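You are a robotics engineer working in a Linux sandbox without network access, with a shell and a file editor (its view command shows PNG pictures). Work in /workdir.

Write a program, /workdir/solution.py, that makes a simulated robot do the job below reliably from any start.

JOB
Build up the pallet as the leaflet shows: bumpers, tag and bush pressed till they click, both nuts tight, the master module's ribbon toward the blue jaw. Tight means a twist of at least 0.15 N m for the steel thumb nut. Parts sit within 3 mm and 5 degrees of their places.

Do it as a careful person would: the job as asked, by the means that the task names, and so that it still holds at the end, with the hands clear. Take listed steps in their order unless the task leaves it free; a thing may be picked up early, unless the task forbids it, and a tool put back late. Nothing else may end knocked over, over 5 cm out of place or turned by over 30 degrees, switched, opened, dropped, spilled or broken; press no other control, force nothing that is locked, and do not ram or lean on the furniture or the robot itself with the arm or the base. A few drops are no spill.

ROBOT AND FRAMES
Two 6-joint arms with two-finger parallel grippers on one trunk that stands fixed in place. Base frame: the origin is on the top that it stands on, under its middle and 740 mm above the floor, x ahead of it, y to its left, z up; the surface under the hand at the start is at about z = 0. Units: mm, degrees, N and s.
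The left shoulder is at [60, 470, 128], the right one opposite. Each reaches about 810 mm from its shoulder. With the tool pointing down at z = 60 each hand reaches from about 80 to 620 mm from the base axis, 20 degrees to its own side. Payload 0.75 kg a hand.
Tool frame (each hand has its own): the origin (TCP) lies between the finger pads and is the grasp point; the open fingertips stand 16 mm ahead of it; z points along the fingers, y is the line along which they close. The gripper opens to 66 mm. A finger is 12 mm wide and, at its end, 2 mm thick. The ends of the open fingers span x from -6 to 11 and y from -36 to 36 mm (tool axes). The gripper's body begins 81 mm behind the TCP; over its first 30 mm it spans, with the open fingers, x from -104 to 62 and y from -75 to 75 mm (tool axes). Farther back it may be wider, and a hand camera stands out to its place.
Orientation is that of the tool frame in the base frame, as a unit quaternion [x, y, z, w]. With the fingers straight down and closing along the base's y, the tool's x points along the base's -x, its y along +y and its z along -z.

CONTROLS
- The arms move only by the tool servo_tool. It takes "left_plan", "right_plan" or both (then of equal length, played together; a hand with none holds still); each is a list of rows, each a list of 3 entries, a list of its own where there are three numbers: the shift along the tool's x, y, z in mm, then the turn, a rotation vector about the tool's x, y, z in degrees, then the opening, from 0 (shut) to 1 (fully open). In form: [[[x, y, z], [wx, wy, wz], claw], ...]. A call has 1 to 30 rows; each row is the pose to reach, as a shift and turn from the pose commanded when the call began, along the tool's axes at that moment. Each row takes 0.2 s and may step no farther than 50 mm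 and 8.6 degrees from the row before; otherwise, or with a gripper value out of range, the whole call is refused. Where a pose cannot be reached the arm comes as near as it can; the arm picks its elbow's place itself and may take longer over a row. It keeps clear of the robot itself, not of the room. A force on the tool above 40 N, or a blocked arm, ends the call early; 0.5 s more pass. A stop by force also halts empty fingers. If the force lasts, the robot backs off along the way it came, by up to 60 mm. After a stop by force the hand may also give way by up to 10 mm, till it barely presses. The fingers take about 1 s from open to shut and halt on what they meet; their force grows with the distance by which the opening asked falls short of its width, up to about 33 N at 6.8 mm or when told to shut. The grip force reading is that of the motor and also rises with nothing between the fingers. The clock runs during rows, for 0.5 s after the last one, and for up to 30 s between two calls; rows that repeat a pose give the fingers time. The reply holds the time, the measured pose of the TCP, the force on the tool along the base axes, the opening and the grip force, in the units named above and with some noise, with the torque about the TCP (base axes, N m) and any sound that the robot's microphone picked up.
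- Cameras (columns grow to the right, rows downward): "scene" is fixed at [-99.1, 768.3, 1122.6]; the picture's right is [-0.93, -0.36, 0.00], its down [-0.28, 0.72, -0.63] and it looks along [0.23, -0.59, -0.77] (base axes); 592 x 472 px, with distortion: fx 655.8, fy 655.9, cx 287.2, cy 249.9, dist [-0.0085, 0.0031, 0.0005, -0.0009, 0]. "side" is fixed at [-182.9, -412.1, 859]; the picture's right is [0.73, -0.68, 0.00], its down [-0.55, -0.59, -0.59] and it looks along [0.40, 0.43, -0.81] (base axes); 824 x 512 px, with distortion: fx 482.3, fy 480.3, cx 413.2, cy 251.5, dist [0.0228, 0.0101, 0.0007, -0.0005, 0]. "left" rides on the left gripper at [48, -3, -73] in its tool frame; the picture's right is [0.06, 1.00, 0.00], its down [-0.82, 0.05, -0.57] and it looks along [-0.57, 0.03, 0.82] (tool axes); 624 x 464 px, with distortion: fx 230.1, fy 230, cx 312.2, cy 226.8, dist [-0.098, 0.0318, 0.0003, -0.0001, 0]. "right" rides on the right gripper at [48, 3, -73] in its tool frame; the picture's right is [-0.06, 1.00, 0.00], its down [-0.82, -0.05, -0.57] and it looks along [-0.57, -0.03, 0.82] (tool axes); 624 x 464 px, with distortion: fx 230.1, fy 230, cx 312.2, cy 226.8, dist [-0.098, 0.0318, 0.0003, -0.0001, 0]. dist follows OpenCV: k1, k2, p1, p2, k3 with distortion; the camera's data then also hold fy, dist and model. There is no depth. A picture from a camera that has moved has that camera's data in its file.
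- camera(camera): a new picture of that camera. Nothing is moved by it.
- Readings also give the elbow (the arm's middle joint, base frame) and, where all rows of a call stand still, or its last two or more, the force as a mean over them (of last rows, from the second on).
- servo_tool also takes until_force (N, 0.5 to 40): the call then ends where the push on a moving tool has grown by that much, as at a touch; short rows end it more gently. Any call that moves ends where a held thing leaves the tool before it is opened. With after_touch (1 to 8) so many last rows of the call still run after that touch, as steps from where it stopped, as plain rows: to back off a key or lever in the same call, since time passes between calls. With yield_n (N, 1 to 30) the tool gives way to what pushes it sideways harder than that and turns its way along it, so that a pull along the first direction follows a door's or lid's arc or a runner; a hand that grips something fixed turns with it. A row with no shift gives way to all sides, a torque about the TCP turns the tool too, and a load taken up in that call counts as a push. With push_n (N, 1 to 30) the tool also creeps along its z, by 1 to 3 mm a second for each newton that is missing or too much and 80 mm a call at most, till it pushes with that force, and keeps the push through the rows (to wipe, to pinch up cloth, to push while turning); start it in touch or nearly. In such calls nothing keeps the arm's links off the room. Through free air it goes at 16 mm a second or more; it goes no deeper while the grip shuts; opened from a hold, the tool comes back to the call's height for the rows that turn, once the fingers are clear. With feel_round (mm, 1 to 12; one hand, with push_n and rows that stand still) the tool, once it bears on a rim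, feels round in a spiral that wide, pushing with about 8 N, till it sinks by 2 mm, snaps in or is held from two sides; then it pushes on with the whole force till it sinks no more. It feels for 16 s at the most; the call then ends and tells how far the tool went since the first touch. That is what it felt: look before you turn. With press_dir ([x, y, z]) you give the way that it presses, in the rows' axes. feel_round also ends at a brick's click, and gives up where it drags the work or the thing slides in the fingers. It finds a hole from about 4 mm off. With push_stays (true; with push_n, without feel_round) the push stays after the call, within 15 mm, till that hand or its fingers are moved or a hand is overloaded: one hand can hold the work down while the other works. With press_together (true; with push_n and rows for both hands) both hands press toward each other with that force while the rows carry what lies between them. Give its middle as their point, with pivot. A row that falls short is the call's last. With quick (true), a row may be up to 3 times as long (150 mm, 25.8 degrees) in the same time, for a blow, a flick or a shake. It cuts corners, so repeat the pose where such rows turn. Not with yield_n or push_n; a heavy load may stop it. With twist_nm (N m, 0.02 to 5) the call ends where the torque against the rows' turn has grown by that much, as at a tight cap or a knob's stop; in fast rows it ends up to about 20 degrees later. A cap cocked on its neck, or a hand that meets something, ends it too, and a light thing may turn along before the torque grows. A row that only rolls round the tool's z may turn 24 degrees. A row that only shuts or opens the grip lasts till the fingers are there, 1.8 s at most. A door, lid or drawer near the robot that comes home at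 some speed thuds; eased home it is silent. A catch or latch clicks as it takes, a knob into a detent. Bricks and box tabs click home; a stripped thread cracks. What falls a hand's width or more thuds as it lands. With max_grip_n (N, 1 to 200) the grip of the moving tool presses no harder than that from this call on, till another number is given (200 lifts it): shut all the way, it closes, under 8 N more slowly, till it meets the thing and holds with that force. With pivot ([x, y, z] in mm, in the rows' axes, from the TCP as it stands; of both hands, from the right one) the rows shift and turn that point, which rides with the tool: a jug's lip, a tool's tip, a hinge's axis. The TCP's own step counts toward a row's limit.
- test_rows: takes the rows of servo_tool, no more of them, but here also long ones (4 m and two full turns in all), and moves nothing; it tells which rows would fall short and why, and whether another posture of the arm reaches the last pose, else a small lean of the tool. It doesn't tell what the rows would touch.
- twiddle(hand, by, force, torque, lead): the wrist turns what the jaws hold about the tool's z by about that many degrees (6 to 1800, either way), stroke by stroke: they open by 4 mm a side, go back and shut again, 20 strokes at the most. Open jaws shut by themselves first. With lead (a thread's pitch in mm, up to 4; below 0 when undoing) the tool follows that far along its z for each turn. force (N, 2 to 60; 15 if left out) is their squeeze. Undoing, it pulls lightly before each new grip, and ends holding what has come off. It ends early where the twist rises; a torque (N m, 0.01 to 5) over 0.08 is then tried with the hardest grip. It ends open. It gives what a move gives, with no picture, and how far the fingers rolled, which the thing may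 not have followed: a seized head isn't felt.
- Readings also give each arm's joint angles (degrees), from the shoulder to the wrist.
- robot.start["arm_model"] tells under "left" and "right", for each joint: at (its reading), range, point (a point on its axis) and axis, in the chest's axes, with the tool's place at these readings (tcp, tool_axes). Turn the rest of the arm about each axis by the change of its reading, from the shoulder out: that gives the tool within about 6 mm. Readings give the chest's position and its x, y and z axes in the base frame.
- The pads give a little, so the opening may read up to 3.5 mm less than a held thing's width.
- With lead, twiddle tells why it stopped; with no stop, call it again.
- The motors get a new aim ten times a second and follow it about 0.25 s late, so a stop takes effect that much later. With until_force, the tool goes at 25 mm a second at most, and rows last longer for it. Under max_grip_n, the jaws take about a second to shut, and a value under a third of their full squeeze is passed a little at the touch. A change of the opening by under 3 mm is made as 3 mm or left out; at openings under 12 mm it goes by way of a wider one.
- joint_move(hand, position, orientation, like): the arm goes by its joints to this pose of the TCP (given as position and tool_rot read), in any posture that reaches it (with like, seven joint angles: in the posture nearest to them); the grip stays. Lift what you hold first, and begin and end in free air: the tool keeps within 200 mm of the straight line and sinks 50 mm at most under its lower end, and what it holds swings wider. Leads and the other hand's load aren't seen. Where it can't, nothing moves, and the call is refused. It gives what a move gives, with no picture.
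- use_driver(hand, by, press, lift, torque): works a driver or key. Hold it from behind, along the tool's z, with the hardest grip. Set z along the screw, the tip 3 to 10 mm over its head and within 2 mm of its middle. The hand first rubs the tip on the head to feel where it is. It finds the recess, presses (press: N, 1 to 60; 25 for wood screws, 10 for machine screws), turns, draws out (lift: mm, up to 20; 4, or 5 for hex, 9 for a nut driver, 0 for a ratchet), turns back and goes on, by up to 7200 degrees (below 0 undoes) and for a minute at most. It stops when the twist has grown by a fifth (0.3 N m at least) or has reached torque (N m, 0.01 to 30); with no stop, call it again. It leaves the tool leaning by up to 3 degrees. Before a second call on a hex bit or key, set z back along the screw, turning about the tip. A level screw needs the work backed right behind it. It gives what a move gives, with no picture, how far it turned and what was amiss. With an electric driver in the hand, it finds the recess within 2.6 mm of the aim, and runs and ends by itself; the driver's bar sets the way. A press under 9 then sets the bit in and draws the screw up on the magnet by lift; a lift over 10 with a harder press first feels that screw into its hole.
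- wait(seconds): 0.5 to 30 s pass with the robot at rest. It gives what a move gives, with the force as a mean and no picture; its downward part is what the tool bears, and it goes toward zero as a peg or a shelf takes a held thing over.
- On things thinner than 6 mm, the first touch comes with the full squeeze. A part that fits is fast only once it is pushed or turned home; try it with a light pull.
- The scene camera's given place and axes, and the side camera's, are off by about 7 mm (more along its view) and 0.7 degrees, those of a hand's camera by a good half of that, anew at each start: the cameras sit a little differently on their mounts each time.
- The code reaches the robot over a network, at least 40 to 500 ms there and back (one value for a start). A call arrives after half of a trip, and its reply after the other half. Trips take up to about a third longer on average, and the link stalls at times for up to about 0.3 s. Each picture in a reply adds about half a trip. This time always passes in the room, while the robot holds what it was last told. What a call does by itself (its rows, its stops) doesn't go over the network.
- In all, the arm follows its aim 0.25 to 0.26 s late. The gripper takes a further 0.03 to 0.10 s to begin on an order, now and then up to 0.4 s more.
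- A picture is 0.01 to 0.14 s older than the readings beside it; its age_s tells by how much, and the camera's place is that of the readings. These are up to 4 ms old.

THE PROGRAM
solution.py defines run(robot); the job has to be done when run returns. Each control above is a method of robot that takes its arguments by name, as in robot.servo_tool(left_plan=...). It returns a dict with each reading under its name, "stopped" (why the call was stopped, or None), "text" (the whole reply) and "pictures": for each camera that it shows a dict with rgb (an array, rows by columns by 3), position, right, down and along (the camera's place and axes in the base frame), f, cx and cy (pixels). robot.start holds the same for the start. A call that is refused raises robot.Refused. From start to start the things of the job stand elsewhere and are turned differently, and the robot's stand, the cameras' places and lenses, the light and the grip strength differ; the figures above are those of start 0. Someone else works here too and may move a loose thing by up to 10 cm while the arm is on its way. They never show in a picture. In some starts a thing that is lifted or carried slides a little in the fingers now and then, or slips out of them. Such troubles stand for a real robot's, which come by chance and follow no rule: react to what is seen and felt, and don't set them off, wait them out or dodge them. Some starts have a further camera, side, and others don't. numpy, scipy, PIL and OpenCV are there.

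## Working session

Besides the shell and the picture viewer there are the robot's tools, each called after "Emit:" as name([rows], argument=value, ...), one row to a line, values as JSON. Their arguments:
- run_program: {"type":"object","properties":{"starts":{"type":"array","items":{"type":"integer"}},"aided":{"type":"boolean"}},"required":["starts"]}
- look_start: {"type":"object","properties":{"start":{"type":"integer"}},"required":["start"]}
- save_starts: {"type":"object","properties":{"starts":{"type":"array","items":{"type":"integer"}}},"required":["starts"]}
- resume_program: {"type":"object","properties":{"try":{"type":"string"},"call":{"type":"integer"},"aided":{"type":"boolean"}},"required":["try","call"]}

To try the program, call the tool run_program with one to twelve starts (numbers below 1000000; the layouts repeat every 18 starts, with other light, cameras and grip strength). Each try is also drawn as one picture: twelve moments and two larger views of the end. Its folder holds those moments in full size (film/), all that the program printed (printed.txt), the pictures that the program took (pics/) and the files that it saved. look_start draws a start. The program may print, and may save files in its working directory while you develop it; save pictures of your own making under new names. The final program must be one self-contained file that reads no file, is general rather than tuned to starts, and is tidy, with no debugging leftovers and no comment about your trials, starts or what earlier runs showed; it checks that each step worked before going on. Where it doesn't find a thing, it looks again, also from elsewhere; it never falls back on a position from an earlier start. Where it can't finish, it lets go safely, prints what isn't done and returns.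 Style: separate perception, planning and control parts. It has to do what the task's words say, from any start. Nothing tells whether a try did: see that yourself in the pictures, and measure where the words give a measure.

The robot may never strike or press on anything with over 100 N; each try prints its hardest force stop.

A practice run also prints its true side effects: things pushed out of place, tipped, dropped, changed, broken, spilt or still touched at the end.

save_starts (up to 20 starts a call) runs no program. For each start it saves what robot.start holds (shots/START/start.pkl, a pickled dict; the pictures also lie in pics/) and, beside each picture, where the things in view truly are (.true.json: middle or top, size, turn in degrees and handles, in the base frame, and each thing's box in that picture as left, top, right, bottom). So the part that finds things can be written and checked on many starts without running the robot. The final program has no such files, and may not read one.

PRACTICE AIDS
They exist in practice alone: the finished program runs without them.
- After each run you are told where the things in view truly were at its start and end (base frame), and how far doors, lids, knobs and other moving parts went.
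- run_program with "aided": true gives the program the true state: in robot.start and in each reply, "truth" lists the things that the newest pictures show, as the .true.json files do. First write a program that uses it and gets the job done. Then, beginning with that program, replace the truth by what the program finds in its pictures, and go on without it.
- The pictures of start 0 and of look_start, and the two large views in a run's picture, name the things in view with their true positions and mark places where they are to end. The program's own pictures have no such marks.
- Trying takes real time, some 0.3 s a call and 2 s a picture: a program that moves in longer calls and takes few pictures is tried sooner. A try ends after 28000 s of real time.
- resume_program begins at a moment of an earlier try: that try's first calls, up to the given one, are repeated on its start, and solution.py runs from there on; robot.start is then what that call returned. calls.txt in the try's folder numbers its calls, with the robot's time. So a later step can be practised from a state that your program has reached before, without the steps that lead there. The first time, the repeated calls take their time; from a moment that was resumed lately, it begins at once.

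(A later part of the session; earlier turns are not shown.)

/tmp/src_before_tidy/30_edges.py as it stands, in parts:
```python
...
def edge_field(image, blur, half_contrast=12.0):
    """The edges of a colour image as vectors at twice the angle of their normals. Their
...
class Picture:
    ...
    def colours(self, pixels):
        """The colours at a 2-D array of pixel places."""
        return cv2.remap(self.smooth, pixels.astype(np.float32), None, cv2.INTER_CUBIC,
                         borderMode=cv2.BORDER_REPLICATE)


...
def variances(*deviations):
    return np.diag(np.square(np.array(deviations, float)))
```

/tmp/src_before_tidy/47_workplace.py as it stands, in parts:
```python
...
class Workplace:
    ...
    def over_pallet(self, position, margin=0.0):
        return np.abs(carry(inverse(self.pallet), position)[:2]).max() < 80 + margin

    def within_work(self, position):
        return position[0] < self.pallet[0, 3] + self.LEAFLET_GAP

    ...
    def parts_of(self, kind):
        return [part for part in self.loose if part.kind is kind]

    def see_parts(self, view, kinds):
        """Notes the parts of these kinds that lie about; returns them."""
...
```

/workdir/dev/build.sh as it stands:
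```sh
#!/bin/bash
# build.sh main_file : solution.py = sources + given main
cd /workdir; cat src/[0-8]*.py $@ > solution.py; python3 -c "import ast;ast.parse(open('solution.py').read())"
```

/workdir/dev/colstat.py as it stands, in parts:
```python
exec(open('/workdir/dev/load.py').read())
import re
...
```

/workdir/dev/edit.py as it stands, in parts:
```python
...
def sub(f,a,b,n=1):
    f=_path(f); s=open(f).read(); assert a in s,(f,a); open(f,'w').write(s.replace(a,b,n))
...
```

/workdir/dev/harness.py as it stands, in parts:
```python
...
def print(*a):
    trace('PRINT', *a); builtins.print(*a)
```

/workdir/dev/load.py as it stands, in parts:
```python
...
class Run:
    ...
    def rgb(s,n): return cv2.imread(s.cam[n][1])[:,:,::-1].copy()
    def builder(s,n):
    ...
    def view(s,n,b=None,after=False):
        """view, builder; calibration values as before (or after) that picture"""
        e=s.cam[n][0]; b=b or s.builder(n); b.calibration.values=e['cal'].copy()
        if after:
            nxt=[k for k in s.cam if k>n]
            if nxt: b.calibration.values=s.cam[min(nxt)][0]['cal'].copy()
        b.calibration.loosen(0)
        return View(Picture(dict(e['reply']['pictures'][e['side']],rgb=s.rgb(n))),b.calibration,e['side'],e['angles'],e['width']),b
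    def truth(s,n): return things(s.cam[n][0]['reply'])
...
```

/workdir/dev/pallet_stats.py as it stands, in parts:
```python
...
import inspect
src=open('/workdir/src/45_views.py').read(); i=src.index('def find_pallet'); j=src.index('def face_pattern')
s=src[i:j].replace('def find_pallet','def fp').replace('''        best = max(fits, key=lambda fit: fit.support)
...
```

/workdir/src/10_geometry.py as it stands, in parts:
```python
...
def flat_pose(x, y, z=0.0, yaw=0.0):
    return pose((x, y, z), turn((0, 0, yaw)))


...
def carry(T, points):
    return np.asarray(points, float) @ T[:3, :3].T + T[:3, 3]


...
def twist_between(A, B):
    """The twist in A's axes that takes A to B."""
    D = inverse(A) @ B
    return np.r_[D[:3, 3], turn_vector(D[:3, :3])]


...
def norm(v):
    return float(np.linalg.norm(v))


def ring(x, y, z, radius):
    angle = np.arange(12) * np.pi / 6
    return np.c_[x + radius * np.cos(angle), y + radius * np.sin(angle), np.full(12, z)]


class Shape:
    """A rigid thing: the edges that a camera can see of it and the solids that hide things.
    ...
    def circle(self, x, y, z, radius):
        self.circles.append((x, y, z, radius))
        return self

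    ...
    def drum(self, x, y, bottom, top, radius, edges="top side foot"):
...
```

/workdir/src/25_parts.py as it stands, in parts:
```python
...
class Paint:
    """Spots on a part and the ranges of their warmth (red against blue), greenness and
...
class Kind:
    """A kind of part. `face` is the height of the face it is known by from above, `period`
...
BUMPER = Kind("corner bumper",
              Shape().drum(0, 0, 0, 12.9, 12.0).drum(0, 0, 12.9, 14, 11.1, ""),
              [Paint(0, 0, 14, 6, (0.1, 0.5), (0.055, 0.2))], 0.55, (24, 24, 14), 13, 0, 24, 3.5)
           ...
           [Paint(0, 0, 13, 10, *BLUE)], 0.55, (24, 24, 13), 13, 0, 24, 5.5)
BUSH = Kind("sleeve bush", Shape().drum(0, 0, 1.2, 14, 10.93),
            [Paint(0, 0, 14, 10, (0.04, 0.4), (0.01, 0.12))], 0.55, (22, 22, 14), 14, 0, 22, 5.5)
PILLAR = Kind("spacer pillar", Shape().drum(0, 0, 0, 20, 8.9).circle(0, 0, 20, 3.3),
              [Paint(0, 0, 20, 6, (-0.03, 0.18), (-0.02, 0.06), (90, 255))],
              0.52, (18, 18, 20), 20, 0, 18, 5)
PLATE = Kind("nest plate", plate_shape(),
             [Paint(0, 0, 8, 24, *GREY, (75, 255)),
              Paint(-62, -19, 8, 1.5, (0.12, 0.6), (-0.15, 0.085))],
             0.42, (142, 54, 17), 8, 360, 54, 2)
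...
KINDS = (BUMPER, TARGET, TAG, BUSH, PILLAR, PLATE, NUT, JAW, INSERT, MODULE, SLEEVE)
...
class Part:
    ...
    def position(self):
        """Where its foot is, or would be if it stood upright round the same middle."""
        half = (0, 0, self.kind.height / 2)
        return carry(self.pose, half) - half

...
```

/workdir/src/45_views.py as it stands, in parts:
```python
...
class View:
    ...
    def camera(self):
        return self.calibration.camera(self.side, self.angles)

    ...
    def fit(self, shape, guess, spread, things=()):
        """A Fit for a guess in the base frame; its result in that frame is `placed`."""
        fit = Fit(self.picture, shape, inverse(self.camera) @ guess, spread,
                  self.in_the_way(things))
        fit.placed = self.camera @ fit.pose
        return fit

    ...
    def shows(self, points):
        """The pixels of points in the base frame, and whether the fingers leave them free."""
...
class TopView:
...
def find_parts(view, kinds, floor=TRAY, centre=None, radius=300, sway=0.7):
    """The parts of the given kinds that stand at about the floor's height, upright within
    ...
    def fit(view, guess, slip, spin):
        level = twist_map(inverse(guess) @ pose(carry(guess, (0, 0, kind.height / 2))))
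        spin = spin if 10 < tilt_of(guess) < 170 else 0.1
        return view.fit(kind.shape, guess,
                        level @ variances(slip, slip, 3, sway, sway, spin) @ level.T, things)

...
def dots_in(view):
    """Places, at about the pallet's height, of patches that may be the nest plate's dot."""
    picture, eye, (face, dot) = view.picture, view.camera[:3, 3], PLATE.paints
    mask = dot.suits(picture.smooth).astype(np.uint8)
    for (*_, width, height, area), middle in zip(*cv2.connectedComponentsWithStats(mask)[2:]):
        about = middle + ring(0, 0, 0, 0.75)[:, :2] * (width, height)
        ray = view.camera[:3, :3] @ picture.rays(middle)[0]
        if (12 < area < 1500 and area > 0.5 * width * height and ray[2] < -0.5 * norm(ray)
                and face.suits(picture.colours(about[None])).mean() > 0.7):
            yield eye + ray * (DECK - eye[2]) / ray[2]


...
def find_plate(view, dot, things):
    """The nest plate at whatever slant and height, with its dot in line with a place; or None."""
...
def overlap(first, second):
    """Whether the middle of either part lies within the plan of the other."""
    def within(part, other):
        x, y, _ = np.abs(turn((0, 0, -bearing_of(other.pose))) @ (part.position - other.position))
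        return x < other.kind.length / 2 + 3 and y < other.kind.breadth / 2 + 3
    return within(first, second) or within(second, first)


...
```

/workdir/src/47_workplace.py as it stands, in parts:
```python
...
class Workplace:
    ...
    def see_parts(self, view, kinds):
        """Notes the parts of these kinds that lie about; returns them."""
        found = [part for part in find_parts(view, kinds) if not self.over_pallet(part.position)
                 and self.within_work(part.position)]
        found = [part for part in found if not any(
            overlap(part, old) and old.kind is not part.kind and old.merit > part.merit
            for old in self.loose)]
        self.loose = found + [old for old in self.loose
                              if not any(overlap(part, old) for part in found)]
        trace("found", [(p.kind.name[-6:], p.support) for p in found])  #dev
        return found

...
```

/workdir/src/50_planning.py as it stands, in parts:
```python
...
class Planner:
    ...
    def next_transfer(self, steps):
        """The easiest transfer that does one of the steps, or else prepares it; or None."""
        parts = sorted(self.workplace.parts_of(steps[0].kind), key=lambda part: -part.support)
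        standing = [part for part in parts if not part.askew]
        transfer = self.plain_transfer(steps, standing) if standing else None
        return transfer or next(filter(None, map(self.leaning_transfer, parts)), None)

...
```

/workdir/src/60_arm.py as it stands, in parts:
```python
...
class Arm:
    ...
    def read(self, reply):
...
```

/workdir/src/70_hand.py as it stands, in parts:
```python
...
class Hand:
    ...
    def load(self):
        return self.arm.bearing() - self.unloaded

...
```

View /tmp/b.png

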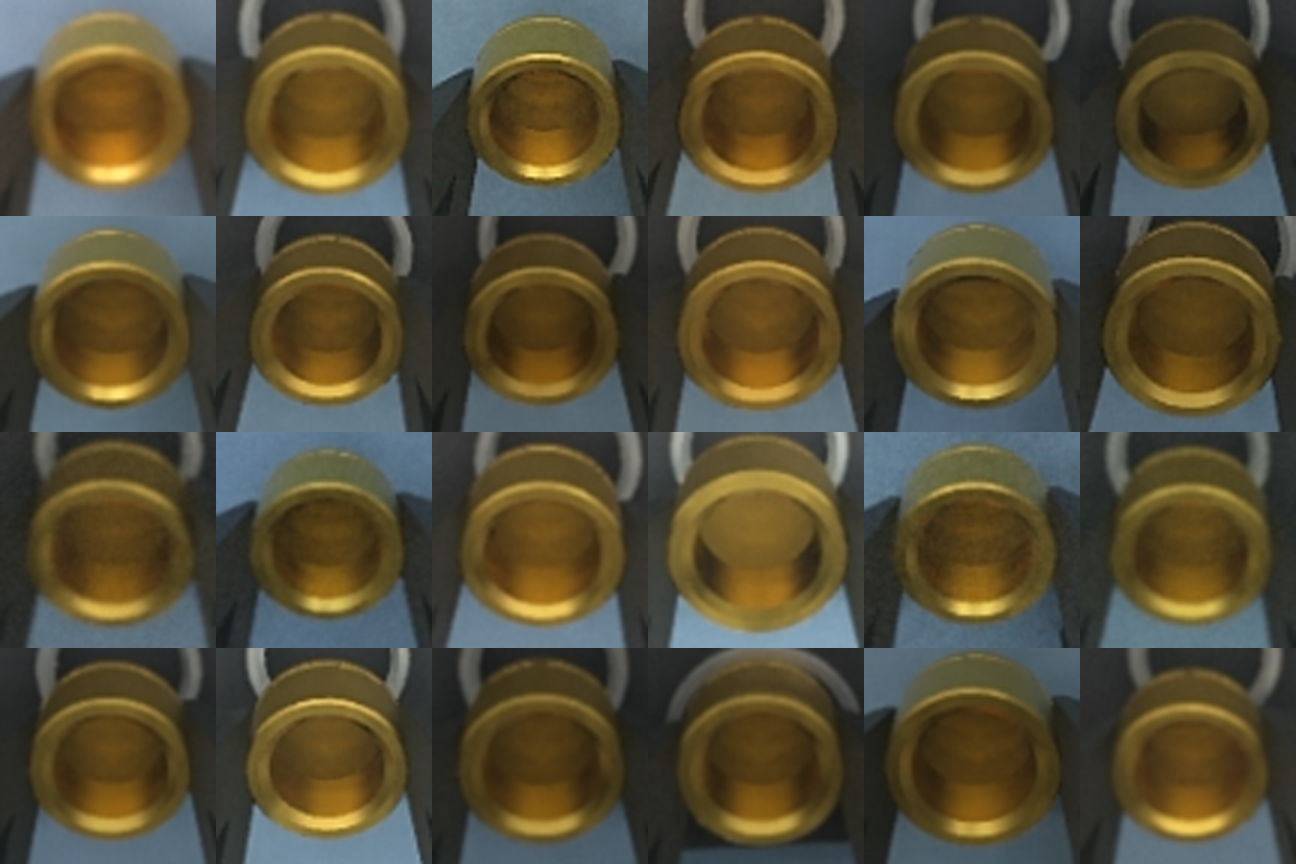

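```bash
cd /workdir; cat > /tmp/t5.py <<'E'
exec(open('/workdir/dev/load.py').read())
out=pickle.load(open('/tmp/bush.pkl','rb'))
for o in out:
    p=o['view'].picture; p.smooth=cv2.GaussianBlur(p.rgb.astype(np.float32),(0,0),0.6); p.edges=edge_field(p.smooth,0.7)
V={'cur':Shape().drum(0,0,1.2,14,10.93),
   'c6':Shape(6.0).drum(0,0,1.2,14,10.93),
   'c9+b14':Shape().drum(0,0,1.2,14,10.93).circle(0,0,14,7.7),
   'c7+b14':Shape(7.0).drum(0,0,1.2,14,10.93).circle(0,0,14,7.7)}
for z in (13.2,12.6):
    s=Shape(7.0).drum(0,0,1.2,14,10.93).circle(0,0,z,7.7); s.drums=[(0,0,1.2,z,10.93)]; V['c7+b%g'%z]=s
for name,S in V.items():
    ag=[];hz=[];hs=[];dz=[];hx=[]
    for o in out:
        v=o['view']
        if o['what']=='again':
            f=v.fit(S,o['guess'],variances(4,4,2,.7,.7,.1)); 
            if o['was']>0.3: ag.append(f.support)
            if '208' in o['run']: print('   ',o['n'],round(f.support,2),twist_between(o['guess'],f.placed))
        else:
            c,w=(v.fit(S,o['guess'],s) for s in (variances(.9,.4,.9,.8,2.5,.1),variances(3,.5,3,1.2,10,.1)))
            t=twist_between(o['guess'],c.placed); u=twist_between(o['guess'],w.placed)
            hs.append(c.support); hz.append(u[2]); hx.append(u[4]); dz.append(norm((t-u)[:3]))
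            if '208' in o['run']: print('    held',o['n'],round(c.support,2),round(w.support,2),t,u)
    print(name,'again',np.percentile(ag,[0,5,25,50]),'held',np.percentile(hs,[0,5,25,50]),'z',np.mean(hz).round(2),np.std(hz).round(2),'ry',np.mean(hx).round(2),np.std(hx).round(2),'close-wide',np.percentile(dz,[50,90,100]))
E
OMP_NUM_THREADS=1 timeout 550 python3 /tmp/t5.py
```

```text
    219 0.6 [ 0.75 -1.71 -2.   -0.   -0.25 -0.  ]
    221 0.56 [ 0.73 -1.67  0.76  0.24 -0.76 -0.  ]
    held 229 0.66 0.86 [ 0.22 -0.23  0.26 -0.06  0.51 -0.  ] [-1.13 -0.16  4.55 -0.59 -1.25 -0.  ]
    held 379 0.63 0.64 [ 0.4  -0.15  0.06 -0.29  0.15  0.  ] [ 0.02 -0.14 -0.08  0.7   5.35 -0.  ]
    389 0.39 [ 1.14 -1.1  -0.86  0.17 -0.4  -0.  ]
    393 0.54 [ 0.09 -0.44  0.35  0.2  -0.23  0.  ]
    395 0.5 [ 0.81 -0.96 -0.36  0.32 -0.15 -0.  ]
    held 402 0.68 0.72 [ 0.55 -0.19 -0.93  0.03  0.68  0.  ] [ 0.87 -0.22 -1.6  -0.07  0.63  0.  ]
cur again [0.39 0.56 0.73 0.79] held [0.63 0.7  0.84 0.88] z 0.79 1.19 ry 0.22 2.93 close-wide [0.16 0.72 7.82]
    219 0.65 [ 0.83 -1.71 -2.21  0.   -0.31 -0.  ]
    221 0.66 [ 0.75 -1.67  0.76  0.24 -0.79 -0.  ]
    held 229 0.68 0.89 [ 0.2  -0.26  0.28 -0.14  0.55 -0.  ] [-1.12 -0.16  4.57 -0.61 -1.31  0.  ]
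    held 379 0.69 0.7 [ 0.39 -0.18  0.09 -0.39  0.13  0.  ] [ 0.02 -0.16 -0.09  0.64  5.36 -0.  ]
    389 0.4 [ 1.15 -1.09 -0.88  0.16 -0.44 -0.  ]
    393 0.57 [ 0.13 -0.48  0.42  0.09 -0.4   0.  ]
    395 0.58 [ 0.8  -0.97 -0.3   0.31 -0.18 -0.  ]
    held 402 0.69 0.74 [ 0.54 -0.18 -0.92  0.06  0.69  0.  ] [ 0.86 -0.23 -1.58 -0.1   0.65  0.  ]
c6 again [0.4  0.65 0.78 0.83] held [0.68 0.72 0.87 0.89] z 0.79 1.19 ry 0.22 2.94 close-wide [0.16 0.73 7.8 ]
    219 0.57 [ 0.35 -1.67 -0.46 -0.12 -0.45 -0.  ]
    221 0.6 [ 0.64 -1.65  1.03  0.27 -0.85 -0.  ]
    held 229 0.45 0.64 [-0.12 -0.13  1.15  0.12  0.32  0.  ] [-1.01 -0.17  3.97 -0.48 -0.68  0.  ]
    held 379 0.41 0.53 [ 0.09 -0.16  0.72 -0.1   0.08 -0.  ] [-0.76 -0.08  3.29 -0.04 -0.64 -0.  ]
    389 0.58 [-1.39 -0.75 -0.3   0.28 -0.33  0.  ]
    393 0.56 [-0.22 -0.13  2.12  0.23 -0.42  0.  ]
    395 0.53 [-0.05 -0.4   3.17 -0.26 -0.44 -0.  ]
    held 402 0.59 0.64 [-0.12 -0.05  1.52  0.03 -0.46 -0.  ] [-0.31 -0.01  2.02  0.07 -0.6   0.  ]
c9+b14 again [0.53 0.58 0.67 0.7 ] held [0.41 0.58 0.68 0.71] z 0.78 1.29 ry 0.0 2.87 close-wide [0.14 0.76 5.56]
    219 0.6 [ 0.37 -1.66 -0.36 -0.08 -0.53 -0.  ]
    221 0.65 [ 0.65 -1.64  1.02  0.35 -0.89 -0.  ]
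    held 229 0.47 0.66 [-0.16 -0.12  1.23  0.09  0.36  0.  ] [-1.03 -0.18  3.99 -0.58 -0.64  0.  ]
    held 379 0.45 0.6 [ 0.04 -0.14  0.8  -0.02  0.16 -0.  ] [-0.8  -0.08  3.36 -0.02 -0.59  0.  ]
    389 0.61 [-1.27 -0.74 -0.51  0.3  -0.48  0.  ]
    393 0.56 [-0.17 -0.16  2.07  0.21 -0.54  0.  ]
    395 0.57 [-0.01 -0.42  3.06 -0.24 -0.47 -0.  ]
    held 402 0.62 0.66 [-0.12 -0.05  1.54  0.03 -0.48 -0.  ] [-0.31 -0.02  2.    0.   -0.61  0.  ]
c7+b14 again [0.56 0.6  0.71 0.74] held [0.45 0.61 0.7  0.74] z 0.77 1.29 ry -0.02 2.87 close-wide [0.15 0.81 5.58]
    219 0.59 [ 0.24 -1.64  0.34 -0.11 -0.67 -0.  ]
    221 0.66 [ 0.49 -1.63  1.93  0.13 -1.43  0.  ]
    held 229 0.57 0.71 [-0.68 -0.11  3.56 -0.25 -1.15 -0.  ] [-1.21 -0.07  4.89 -0.52 -1.64  0.  ]
    held 379 0.46 0.58 [-0.5  -0.12  2.84 -0.11 -0.74 -0.  ] [-1.08 -0.03  4.59 -0.24 -1.76 -0.  ]
    389 0.58 [-1.31 -0.75 -0.14  0.23 -0.64  0.  ]
    393 0.57 [-0.25 -0.11  2.8   0.01 -0.64  0.  ]
    395 0.59 [-0.23 -0.26  4.12 -0.46 -0.73 -0.  ]
    held 402 0.74 0.75 [-0.32  0.01  2.59  0.03 -1.45  0.  ] [-0.58  0.05  3.11  0.05 -1.51  0.  ]
c7+b13.2 again [0.57 0.59 0.69 0.72] held [0.46 0.66 0.74 0.76] z 1.36 1.03 ry -0.29 1.78 close-wide [0.19 0.53 1.85]
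    219 0.57 [ 0.21 -1.63  0.47 -0.08 -0.7  -0.  ]
    221 0.63 [ 0.47 -1.61  2.03  0.11 -1.46  0.  ]
    held 229 0.5 0.65 [-0.54 -0.03  3.06  0.02 -0.91 -0.  ] [-1.22 -0.03  5.   -0.42 -1.93  0.  ]
    held 379 0.43 0.51 [-0.4  -0.12  2.42 -0.04 -0.49 -0.  ] [-1.15 -0.01  4.8  -0.22 -2.01 -0.  ]
    389 0.55 [-1.32 -0.75 -0.07  0.21 -0.68  0.  ]
    393 0.54 [-0.24 -0.09  2.78  0.06 -0.71  0.  ]
    395 0.56 [-0.24 -0.27  4.06 -0.45 -0.65  0.  ]
    held 402 0.69 0.7 [-0.33  0.01  2.58  0.06 -1.36  0.  ] [-0.58  0.07  3.15  0.12 -1.54  0.  ]
c7+b12.6 again [0.54 0.57 0.65 0.68] held [0.43 0.61 0.67 0.69] z 1.52 1.01 ry -0.59 1.64 close-wide [0.26 0.61 3.01]
```

```bash
cd /workdir; grep -E "=====|held|closed" runs/044_start208/trace.txt | cut -c1-110 | grep -A2 "right" | grep -E "held|=====" | head -30; python3 - <<'E'
s=open('/tmp/t5.py').read()
a=s.index("V={"); b=s.index("for name,S")
s=s[:a]+'''V={}
for z,r,c in ((13.2,7.8,7),(13.2,7.9,7),(13.5,7.8,7),(13.5,7.9,7),(12.9,7.8,7),(13.2,7.8,6)):
    V[(z,r,c)]=Shape(c).drum(0,0,1.2,z,10.93,"side foot").circle(0,0,14,10.93).circle(0,0,z,r)
'''+s[b:].replace("if '208' in o['run']","if 0")
open('/tmp/t6.py','w').write(s)
E
OMP_NUM_THREADS=1 timeout 550 python3 /tmp/t6.py
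```

```text
66 ===== right corner bumper at (66, 66) [187.7 -226.6 2.9] 10.63
78 held (0.85 0.61) 77 [-0.2 -0.0 -0.4 0.3 0.1 0.0]
94 ===== right finish corner bumper at (66, 66)
105 ===== left corner bumper at (-66, 66) [205.2 375.9 1.4] 11.06
110 ===== left corner bumper at (-66, 66) [229.6 332.4 0.5] 9.59
135 ===== right corner bumper at (66, -66) [176.3 -284.1 3.0] 15.29
147 held (0.80 0.64) 79 [-0.3 -0.0 0.8 0.4 -0.2 0.0]
161 ===== right switch target at (26, -58) [273.2 -134.5 5.1] 21.93
173 held (0.78 0.78) 79 [-0.2 0.0 1.1 -0.4 -0.9 0.0]
214 ===== right sleeve bush at (0, 58) [200.4 -165.5 3.4] 18.80
229 held (0.66 0.87) 79 [-1.2 -0.2 4.6 -0.6 -1.2 -0.0]
387 ===== right sleeve bush at (0, 58) [202.7 -167.8 2.9] 16.95
391 ===== right sleeve bush at (0, 58) [201.4 -168.3 1.1] 20.26
402 held (0.67 0.69) 68 [0.5 -0.2 -0.9 0.0 0.7 0.0]
466 ===== right (relay [142.0 -80.0]) [240.4 -297.0 3.6] 20.42
481 held (0.53 0.56) 89 [-0.2 -0.1 0.1 -0.0 -0.4 0.0]
653 ===== right (relay [358.0 0.0]) [253.0 -238.0 1.1] 85.90
665 held (0.72 0.70) 117 [-0.9 -0.1 1.8 -0.1 1.4 0.0]
770 ===== right nest insert at (-11.75, 0) [337.8 -162.6 6.1] 38.86
782 held (0.65 0.65) 153 [0.1 -0.1 -0.1 0.2 -0.3 0.0]
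804 ===== right jaw block at (19.25, 0) [322.9 -231.3 4.3] 15.50
817 held (0.67 0.67) 143 [-0.5 -0.1 1.2 -1.1 0.1 0.3]
831 ===== right master module at (-11.75, 0) [308.8 -296.1 5.2] 27.74
844 held (0.58 0.58) 211 [0.6 0.2 0.3 -0.4 0.0 0.1]
(13.2, 7.8, 7) again [0.58 0.62 0.71 0.74] held [0.44 0.68 0.77 0.79] z 1.26 1.22 ry -0.34 1.84 close-wide [0.17 0.51 6.74]
(13.2, 7.9, 7) again [0.61 0.63 0.72 0.74] held [0.48 0.69 0.77 0.79] z 1.07 1.2 ry -0.43 1.77 close-wide [0.14 0.54 6.13]
(13.5, 7.8, 7) again [0.54 0.62 0.72 0.74] held [0.46 0.67 0.76 0.79] z 0.99 1.19 ry -0.0 1.85 close-wide [0.13 0.6  6.1 ]
(13.5, 7.9, 7) again [0.53 0.63 0.71 0.74] held [0.46 0.66 0.73 0.76] z 0.76 1.15 ry 0.01 1.9 close-wide [0.11 0.55 5.55]
(12.9, 7.8, 7) again [0.57 0.6  0.7  0.72] held [0.48 0.65 0.74 0.76] z 1.42 1.06 ry -0.83 1.57 close-wide [0.22 0.77 1.89]
(13.2, 7.8, 6) again [0.6  0.63 0.73 0.74] held [0.45 0.69 0.78 0.8 ] z 1.26 1.22 ry -0.35 1.84 close-wide [0.16 0.51 6.64]
```

```bash
cd /workdir; cat dev/edit.py; cat > /tmp/t7.py <<'E'
exec(open('/workdir/dev/load.py').read())
import re,collections
part=int(sys.argv[1])
NB=Kind("sleeve bush",Shape(7.0).drum(0,0,1.2,13.3,10.93,"side foot").circle(0,0,14,10.93).circle(0,0,13.3,7.9),BUSH.paints,0.4,(22,22,14),14,0,22,5.5)
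res=[]
ds=sorted(glob.glob('runs/038_*')+glob.glob('runs/04[014]_*'))[part::2]
for d in ds:
    R=Run(d[5:]); end=[n for n,l in R.lines if ' loose ' in l][0]
    for n in [n for n,l in R.lines if ' found' in l and n<=end]:
        v,b=R.view(n); T=R.truth(n)
        for tag,k in (('bush',BUSH),('newbush',NB),('bumper',BUMPER),('plate',PLATE)):
            for p in find_parts(v,[k]):
                if b.workplace.over_pallet(p.position) or not b.workplace.within_work(p.position): continue
                t=min(T,key=lambda t:norm(np.array(t['centre'][:2])-p.position[:2])) if T else None
                dist=norm(np.array(t['centre'][:2])-p.position[:2]) if t else 999
                what=t['name'] if dist<16 else 'nothing'
                extra=None
                if k is PLATE:
                    px,free=v.shows(carry(p.pose,ring(-62,-19,8,6.7)))
                    c=np.median(v.picture.colours(px[None])[0],0); extra=((c[0]-c[2])/c.sum(),(c[1]-(c[0]+c[2])/2)/c.sum(),c.mean(),free.mean())
                res.append((d[5:],n,tag,what,p.support,p.position[2],extra))
pickle.dump(res,open('/tmp/res%d.pkl'%part,'wb'))
E
(OMP_NUM_THREADS=1 timeout 560 python3 /tmp/t7.py 0 & OMP_NUM_THREADS=1 timeout 560 python3 /tmp/t7.py 1; wait); cat > /tmp/t8.py <<'E'
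import pickle,collections,numpy as np
np.set_printoptions(precision=3,suppress=True)
r=pickle.load(open('/tmp/res0.pkl','rb'))+pickle.load(open('/tmp/res1.pkl','rb'))
g=collections.defaultdict(list)
for x in r: g[x[2],x[3]].append(x)
for k,v in sorted(g.items()):
    print(k,len(v),np.percentile([x[4] for x in v],[0,5,25,50,100]),'z',np.mean([x[5] for x in v]).round(1),np.std([x[5] for x in v]).round(1))
    if k[0]=='plate': print(np.percentile([x[6] for x in v],[0,2,50,98,100],axis=0))
E
python3 /tmp/t8.py
```

```text
def _path(f): return f if '/' in f else '/workdir/src/'+f+('' if f.endswith('.py') else '.py')
def sub(f,a,b,n=1):
    f=_path(f); s=open(f).read(); assert a in s,(f,a); open(f,'w').write(s.replace(a,b,n))
def between(f,a,b,new):
    f=_path(f); s=open(f).read(); i=s.index(a); j=s.index(b,i) if b else len(s); open(f,'w').write(s[:i]+new+s[j:])
('bumper', 'corner bumper') 411 [0.601 0.693 0.758 0.808 0.982] z 2.4 0.9
('bumper', 'sleeve bush') 1 [0.567 0.567 0.567 0.567 0.567] z -2.9 0.0
('bush', 'corner bumper') 103 [0.55  0.552 0.563 0.583 0.716] z 7.9 1.7
('bush', 'sleeve bush') 73 [0.698 0.755 0.823 0.859 0.995] z 2.4 0.8
('newbush', 'corner bumper') 38 [0.4   0.403 0.411 0.418 0.539] z 8.0 2.4
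('newbush', 'master module') 5 [0.427 0.431 0.445 0.449 0.495] z 2.1 0.3
('newbush', 'nest insert') 4 [0.4   0.4   0.401 0.403 0.408] z 5.2 1.6
('newbush', 'sleeve bush') 74 [0.548 0.602 0.666 0.7   0.848] z 2.5 1.3
('newbush', 'spacer pillar') 11 [0.401 0.404 0.409 0.416 0.447] z 1.7 1.2
('plate', 'corner bumper') 1 [0.57 0.57 0.57 0.57 0.57] z 2.4 0.0
[[  0.226   0.07  183.49    1.   ]
 [  0.226   0.07  183.49    1.   ]
 [  0.226   0.07  183.49    1.   ]
 [  0.226   0.07  183.49    1.   ]
 [  0.226   0.07  183.49    1.   ]]
('plate', 'nest plate') 146 [0.421 0.536 0.704 0.805 0.932] z 4.5 1.0
[[ -0.013  -0.007 108.458   0.833]
 [ -0.003  -0.006 111.069   0.833]
 [  0.034   0.004 169.55    1.   ]
 [  0.092   0.013 248.008   1.   ]
 [  0.108   0.016 254.685   1.   ]]
('plate', 'nothing') 17 [0.423 0.423 0.435 0.446 0.832] z 6.4 2.1
[[  0.018   0.003 109.405   0.583]
 [  0.021   0.003 116.867   0.717]
 [  0.304   0.046 155.393   1.   ]
 [  0.354   0.07  188.287   1.   ]
 [  0.354   0.077 192.031   1.   ]]
```

```bash
cd /workdir; cp -r src /tmp/src_043; cat > /tmp/e1.py <<'E'
exec(open('/workdir/dev/edit.py').read())
sub('25_parts','''BUSH = Kind("sleeve bush", Shape().drum(0, 0, 1.2, 14, 10.93),
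            [Paint(0, 0, 14, 10, (0.04, 0.4), (0.01, 0.12))], 0.55, (22, 22, 14), 14, 0, 22, 5.5)''',
'''BUSH = Kind("sleeve bush",
            Shape(7.0).drum(0, 0, 1.2, 13.3, 10.93, "side foot")
            .circle(0, 0, 14, 10.93).circle(0, 0, 13.3, 7.9),
            [Paint(0, 0, 14, 10, (0.04, 0.4), (0.01, 0.12))], 0.5, (22, 22, 14), 14, 0, 22, 5.5)''')
sub('47_workplace','''                 and self.within_work(part.position)]
        found = [part for part in found if not any(
            overlap(part, old) and old.kind is not part.kind and old.merit > part.merit
            for old in self.loose)]
''','''                 and self.within_work(part.position)]
        for old in self.loose:
            rivals = [part for part in found if overlap(part, old) and part.kind is not old.kind]
            if rivals:      # the earlier sighting has to stand up to this picture, too
                fit = view.fit(old.kind.shape, old.pose, variances(2, 2, 2, 0.7, 0.7, 1))
                old.support = (old.support + fit.support) / 2
                found = [part for part in found if part not in rivals or part.merit > old.merit]
''')
sub('50_planning','''        parts = sorted(self.workplace.parts_of(steps[0].kind), key=lambda part: -part.support)
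''','''        sightings = self.workplace.parts_of(steps[0].kind)
        parts = sorted(sightings, key=lambda part: -part.support)[:len(steps)]
''')
E
python3 /tmp/e1.py; cat > /tmp/t9.py <<'E'
exec(open('/workdir/dev/load.py').read())
def survey(d,extra=()):
    R=Run(d); end=[n for n,l in R.lines if ' loose ' in l][0]
    b=R.builder(end+1); w=b.workplace; w.loose=[]
    for n in [n for n,l in R.lines if ' found' in l and n<=end]+list(extra):
        v,_=R.view(n,b); w.see_parts(v,KINDS if n<=end else [BUMPER])
        print(n,[(p.kind.name[-6:],round(p.support,2)) for p in w.loose if p.position[1]<0])
survey('044_start210',(43,45,48,50,52,54,56,58,60,62,64,66,68,70,73,75,77,79,81,83))
E
OMP_NUM_THREADS=1 timeout 550 python3 /tmp/t9.py | cut -c1-250 | uniq -f1
```

```text
15 []
35 [('insert', 0.8), ('target', 0.91), (' block', 0.9), ('mb nut', 0.92), ('pillar', 0.87), ('module', 0.61)]
37 [('insert', 0.93), (' block', 0.86), ('pillar', 0.91), ('bumper', 0.82), ('bumper', 0.8), ('mb nut', 0.76), ('e bush', 0.77), ('target', 0.91), ('module', 0.61)]
39 [('insert', 0.92), (' plate', 0.57), (' block', 0.85), ('target', 0.85), ('pillar', 0.92), ('mb nut', 0.73), ('module', 0.61)]
41 [('insert', 0.91), ('target', 0.88), ('pillar', 0.94), (' block', 0.75), ('mb nut', 0.77), ('module', 0.63), ('bumper', 0.69), ('e bush', 0.69)]
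43 [('bumper', 0.74), ('insert', 0.91), ('target', 0.88), ('pillar', 0.94), (' block', 0.75), ('mb nut', 0.77), ('module', 0.63), ('e bush', 0.69)]
45 [('bumper', 0.88), ('bumper', 0.82), ('insert', 0.91), ('target', 0.88), ('pillar', 0.94), (' block', 0.75), ('mb nut', 0.77), ('module', 0.63), ('e bush', 0.69)]
70 [('bumper', 0.6), ('bumper', 0.88), ('insert', 0.91), ('target', 0.88), ('pillar', 0.94), (' block', 0.75), ('mb nut', 0.77), ('module', 0.63), ('e bush', 0.69)]
75 [('bumper', 0.9), ('bumper', 0.9), ('insert', 0.91), ('target', 0.88), ('pillar', 0.94), (' block', 0.75), ('mb nut', 0.77), ('module', 0.63), ('e bush', 0.69)]
77 [('bumper', 0.88), ('bumper', 0.9), ('insert', 0.91), ('target', 0.88), ('pillar', 0.94), (' block', 0.75), ('mb nut', 0.77), ('module', 0.63), ('e bush', 0.69)]
81 [('bumper', 0.78), ('bumper', 0.77), ('insert', 0.91), ('target', 0.88), ('pillar', 0.94), (' block', 0.75), ('mb nut', 0.77), ('module', 0.63), ('e bush', 0.69)]
83 [('bumper', 0.77), ('bumper', 0.75), ('insert', 0.91), ('target', 0.88), ('pillar', 0.94), (' block', 0.75), ('mb nut', 0.77), ('module', 0.63), ('e bush', 0.69)]
```

```bash
cd /workdir; cat > /tmp/e1.py <<'E'
exec(open('/workdir/dev/edit.py').read())
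sub('25_parts','''              Paint(-62, -19, 8, 1.5, (0.12, 0.6), (-0.15, 0.085))],''',
'''              Paint(-62, -19, 8, 1.5, (0.12, 0.6), (-0.15, 0.085)),
              Paint(-62, -19, 8, 6.9, (-0.1, 0.17), (-0.05, 0.05))],''')
sub('45_views','''    picture, eye, (face, dot) = view.picture, view.camera[:3, 3], PLATE.paints
''','''    picture, eye, (face, dot, _) = view.picture, view.camera[:3, 3], PLATE.paints
''')
E
python3 /tmp/e1.py; cat > /tmp/t10.py <<'E'
exec(open('/workdir/dev/load.py').read())
import re
# ring colour at the plate's dot in close frames (again / at seat / fallen)
vals=[]
for d in sorted(glob.glob('runs/03[0-9]_*')+glob.glob('runs/04[0-4]_*'))[int(sys.argv[1])::2]:
    try: R=Run(d[5:])
    except Exception: continue
    for n,l in R.lines:
        if n in R.cam and (' again nest plate' in l or re.match(r'\d+ plate ',l)):
            T=[t for t in R.truth(n) if t['name']=='nest plate']
            if not T: continue
            try: v,b=R.view(n)
            except Exception as e: continue
            ds=list(dots_in(v)); 
            if ' again' in l:
                t=T[0]; 
                if t['tilt']>6: continue
                g=flat_pose(*t['centre'][:2],t['foot_top_z'][0],t['yaw'])
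                f=v.fit(PLATE.shape,g,variances(4,4,2,1,1,2)); P=f.placed
                if f.support<0.5: continue
            else:
                ps=[find_plate(v,x,[]) for x in ds]; ps=[p for p in ps if p]
                print(d,n,l[:60],len(ds),[round(p.support,2) for p in ps])
                if not ps: continue
                P=ps[0].pose
            px,free=v.shows(carry(P,PLATE.paints[2].spots))
            if free.mean()<.7: continue
            c=np.median(v.picture.colours(px[None,free])[0],0); vals.append(((c[0]-c[2])/c.sum(),(c[1]-(c[0]+c[2])/2)/c.sum()))
print(len(vals),np.percentile(vals,[0,5,50,95,100],axis=0).T.round(3).tolist())
E
(OMP_NUM_THREADS=1 timeout 560 python3 /tmp/t10.py 0 & OMP_NUM_THREADS=1 timeout 560 python3 /tmp/t10.py 1; wait) 2>&1 | tail -30
```

```text
runs/035_start33 419 419 plate 0.77 177 [254.7 -85.4 39.0] 14.36 6 []
runs/035_start33 419 419 plate 0.92 216 [274.2 -81.1 33.3] 86.10 6 []
runs/035_start33 421 421 plate 0.83 138 [274.0 -84.1 40.6] 77.22 2 []
runs/035_start33 423 423 plate 0.81 126 [274.9 -84.8 38.8] 76.52 4 []
runs/035_start33 426 426 plate 0.54 160 [295.4 18.1 11.5] 41.09 9 []
runs/035_start33 426 426 plate 0.71 146 [296.1 28.0 30.3] 49.56 9 []
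runs/035_start33 428 428 plate 0.62 172 [267.6 -73.1 -19.1] 65.42 3 []
runs/035_start33 434 434 plate 0.61 99 [252.8 -66.8 14.0] 66.60 2 []
runs/035_start33 434 434 plate 0.68 177 [339.5 -347.6 39.9] 48.93 2 []
runs/035_start33 436 436 plate 0.28 202 [308.6 -256.3 80.2] 18.29 1 []
runs/035_start33 455 455 plate 0.76 49 [208.9 -36.9 87.7] 60.68 1 []
runs/035_start33 463 463 plate 0.68 256 [288.3 30.9 47.0] 67.71 1 []
runs/035_start33 465 465 plate 0.80 199 [274.2 -84.2 40.4] 76.90 1 []
runs/035_start33 467 467 plate 0.20 109 [343.3 -13.4 13.6] 23.86 1 []
runs/035_start33 470 470 plate 0.29 128 [287.9 -0.2 22.1] 10.35 3 [0.75]
runs/035_start33 474 474 plate 0.78 204 [294.1 -82.4 14.7] 45.78 1 []
runs/035_start33 484 484 plate 0.77 173 [306.6 -371.9 54.0] 35.85 1 []
runs/035_start33 486 486 plate 0.72 152 [323.2 -344.9 36.6] 36.15 2 []
runs/035_start33 486 486 plate 0.71 186 [317.1 -359.6 44.4] 36.20 2 []
runs/037_start36 355 355 plate 0.69 164 [302.0 88.1 0.4] 67.75 4 [0.65]
runs/037_start36 355 355 plate 0.65 257 [319.6 200.4 15.5] 13.25 4 [0.65]
runs/037_start36 390 390 plate 0.74 253 [174.3 36.5 8.5] 14.77 1 [0.73]
runs/037_start36 426 426 plate 0.97 187 [130.2 94.4 7.2] 6.32 1 [0.97]
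runs/037_start36 464 464 plate 0.75 266 [188.4 63.5 24.4] 19.78 3 [0.75]
runs/037_start36 464 464 plate 0.40 127 [300.4 155.5 80.0] 38.61 3 [0.75]
runs/037_start36 502 502 plate 0.39 217 [148.0 87.8 9.1] 29.80 2 [0.97]
runs/037_start36 502 502 plate 0.97 193 [145.9 88.3 15.4] 12.83 2 [0.97]
runs/037_start36 538 538 plate 0.94 195 [150.6 76.5 7.1] 8.32 1 [0.94]
runs/037_start36 573 573 plate 0.97 245 [123.9 98.7 -0.0] 0.81 1 [0.97]
71 [[-0.014, -0.01, 0.016, 0.052, 0.071], [-0.004, -0.001, 0.004, 0.012, 0.014]]
```

```bash
cd /workdir; dev/build.sh dev/harness.py; cat dev/summ.py
```

```text
import sys,re,glob,numpy as np
for d in sorted(glob.glob('/workdir/runs/'+sys.argv[1]+'*')):
    L=[l.rstrip() for l in open(d+'/trace.txt') if l[0].isdigit()]
    seg=[(int(l.split()[0]),l) for l in L if '=====' in l]+[(int(L[-1].split()[0]),'')]
    out=[]
    for (a,l),(b,_) in zip(seg,seg[1:]):
        name=re.sub(r'\d+ ===== (.)\w+ ','\\1:',l); name=re.sub(r'\[.*','',name).replace(' at ','').replace('steel thumb ','').replace('corner ','').replace('(relay','relay')
        n=b-a; lim=75 if 'finish' in l and 'nut' in l else 55
        if n>lim: out.append('%s %d@%d'%(name,n,a))
    print(d.split('/')[-1],'relays',sum('relay' in l for _,l in seg),'presses',sum('finish' in l and 'nut' not in l for _,l in seg),out)
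```

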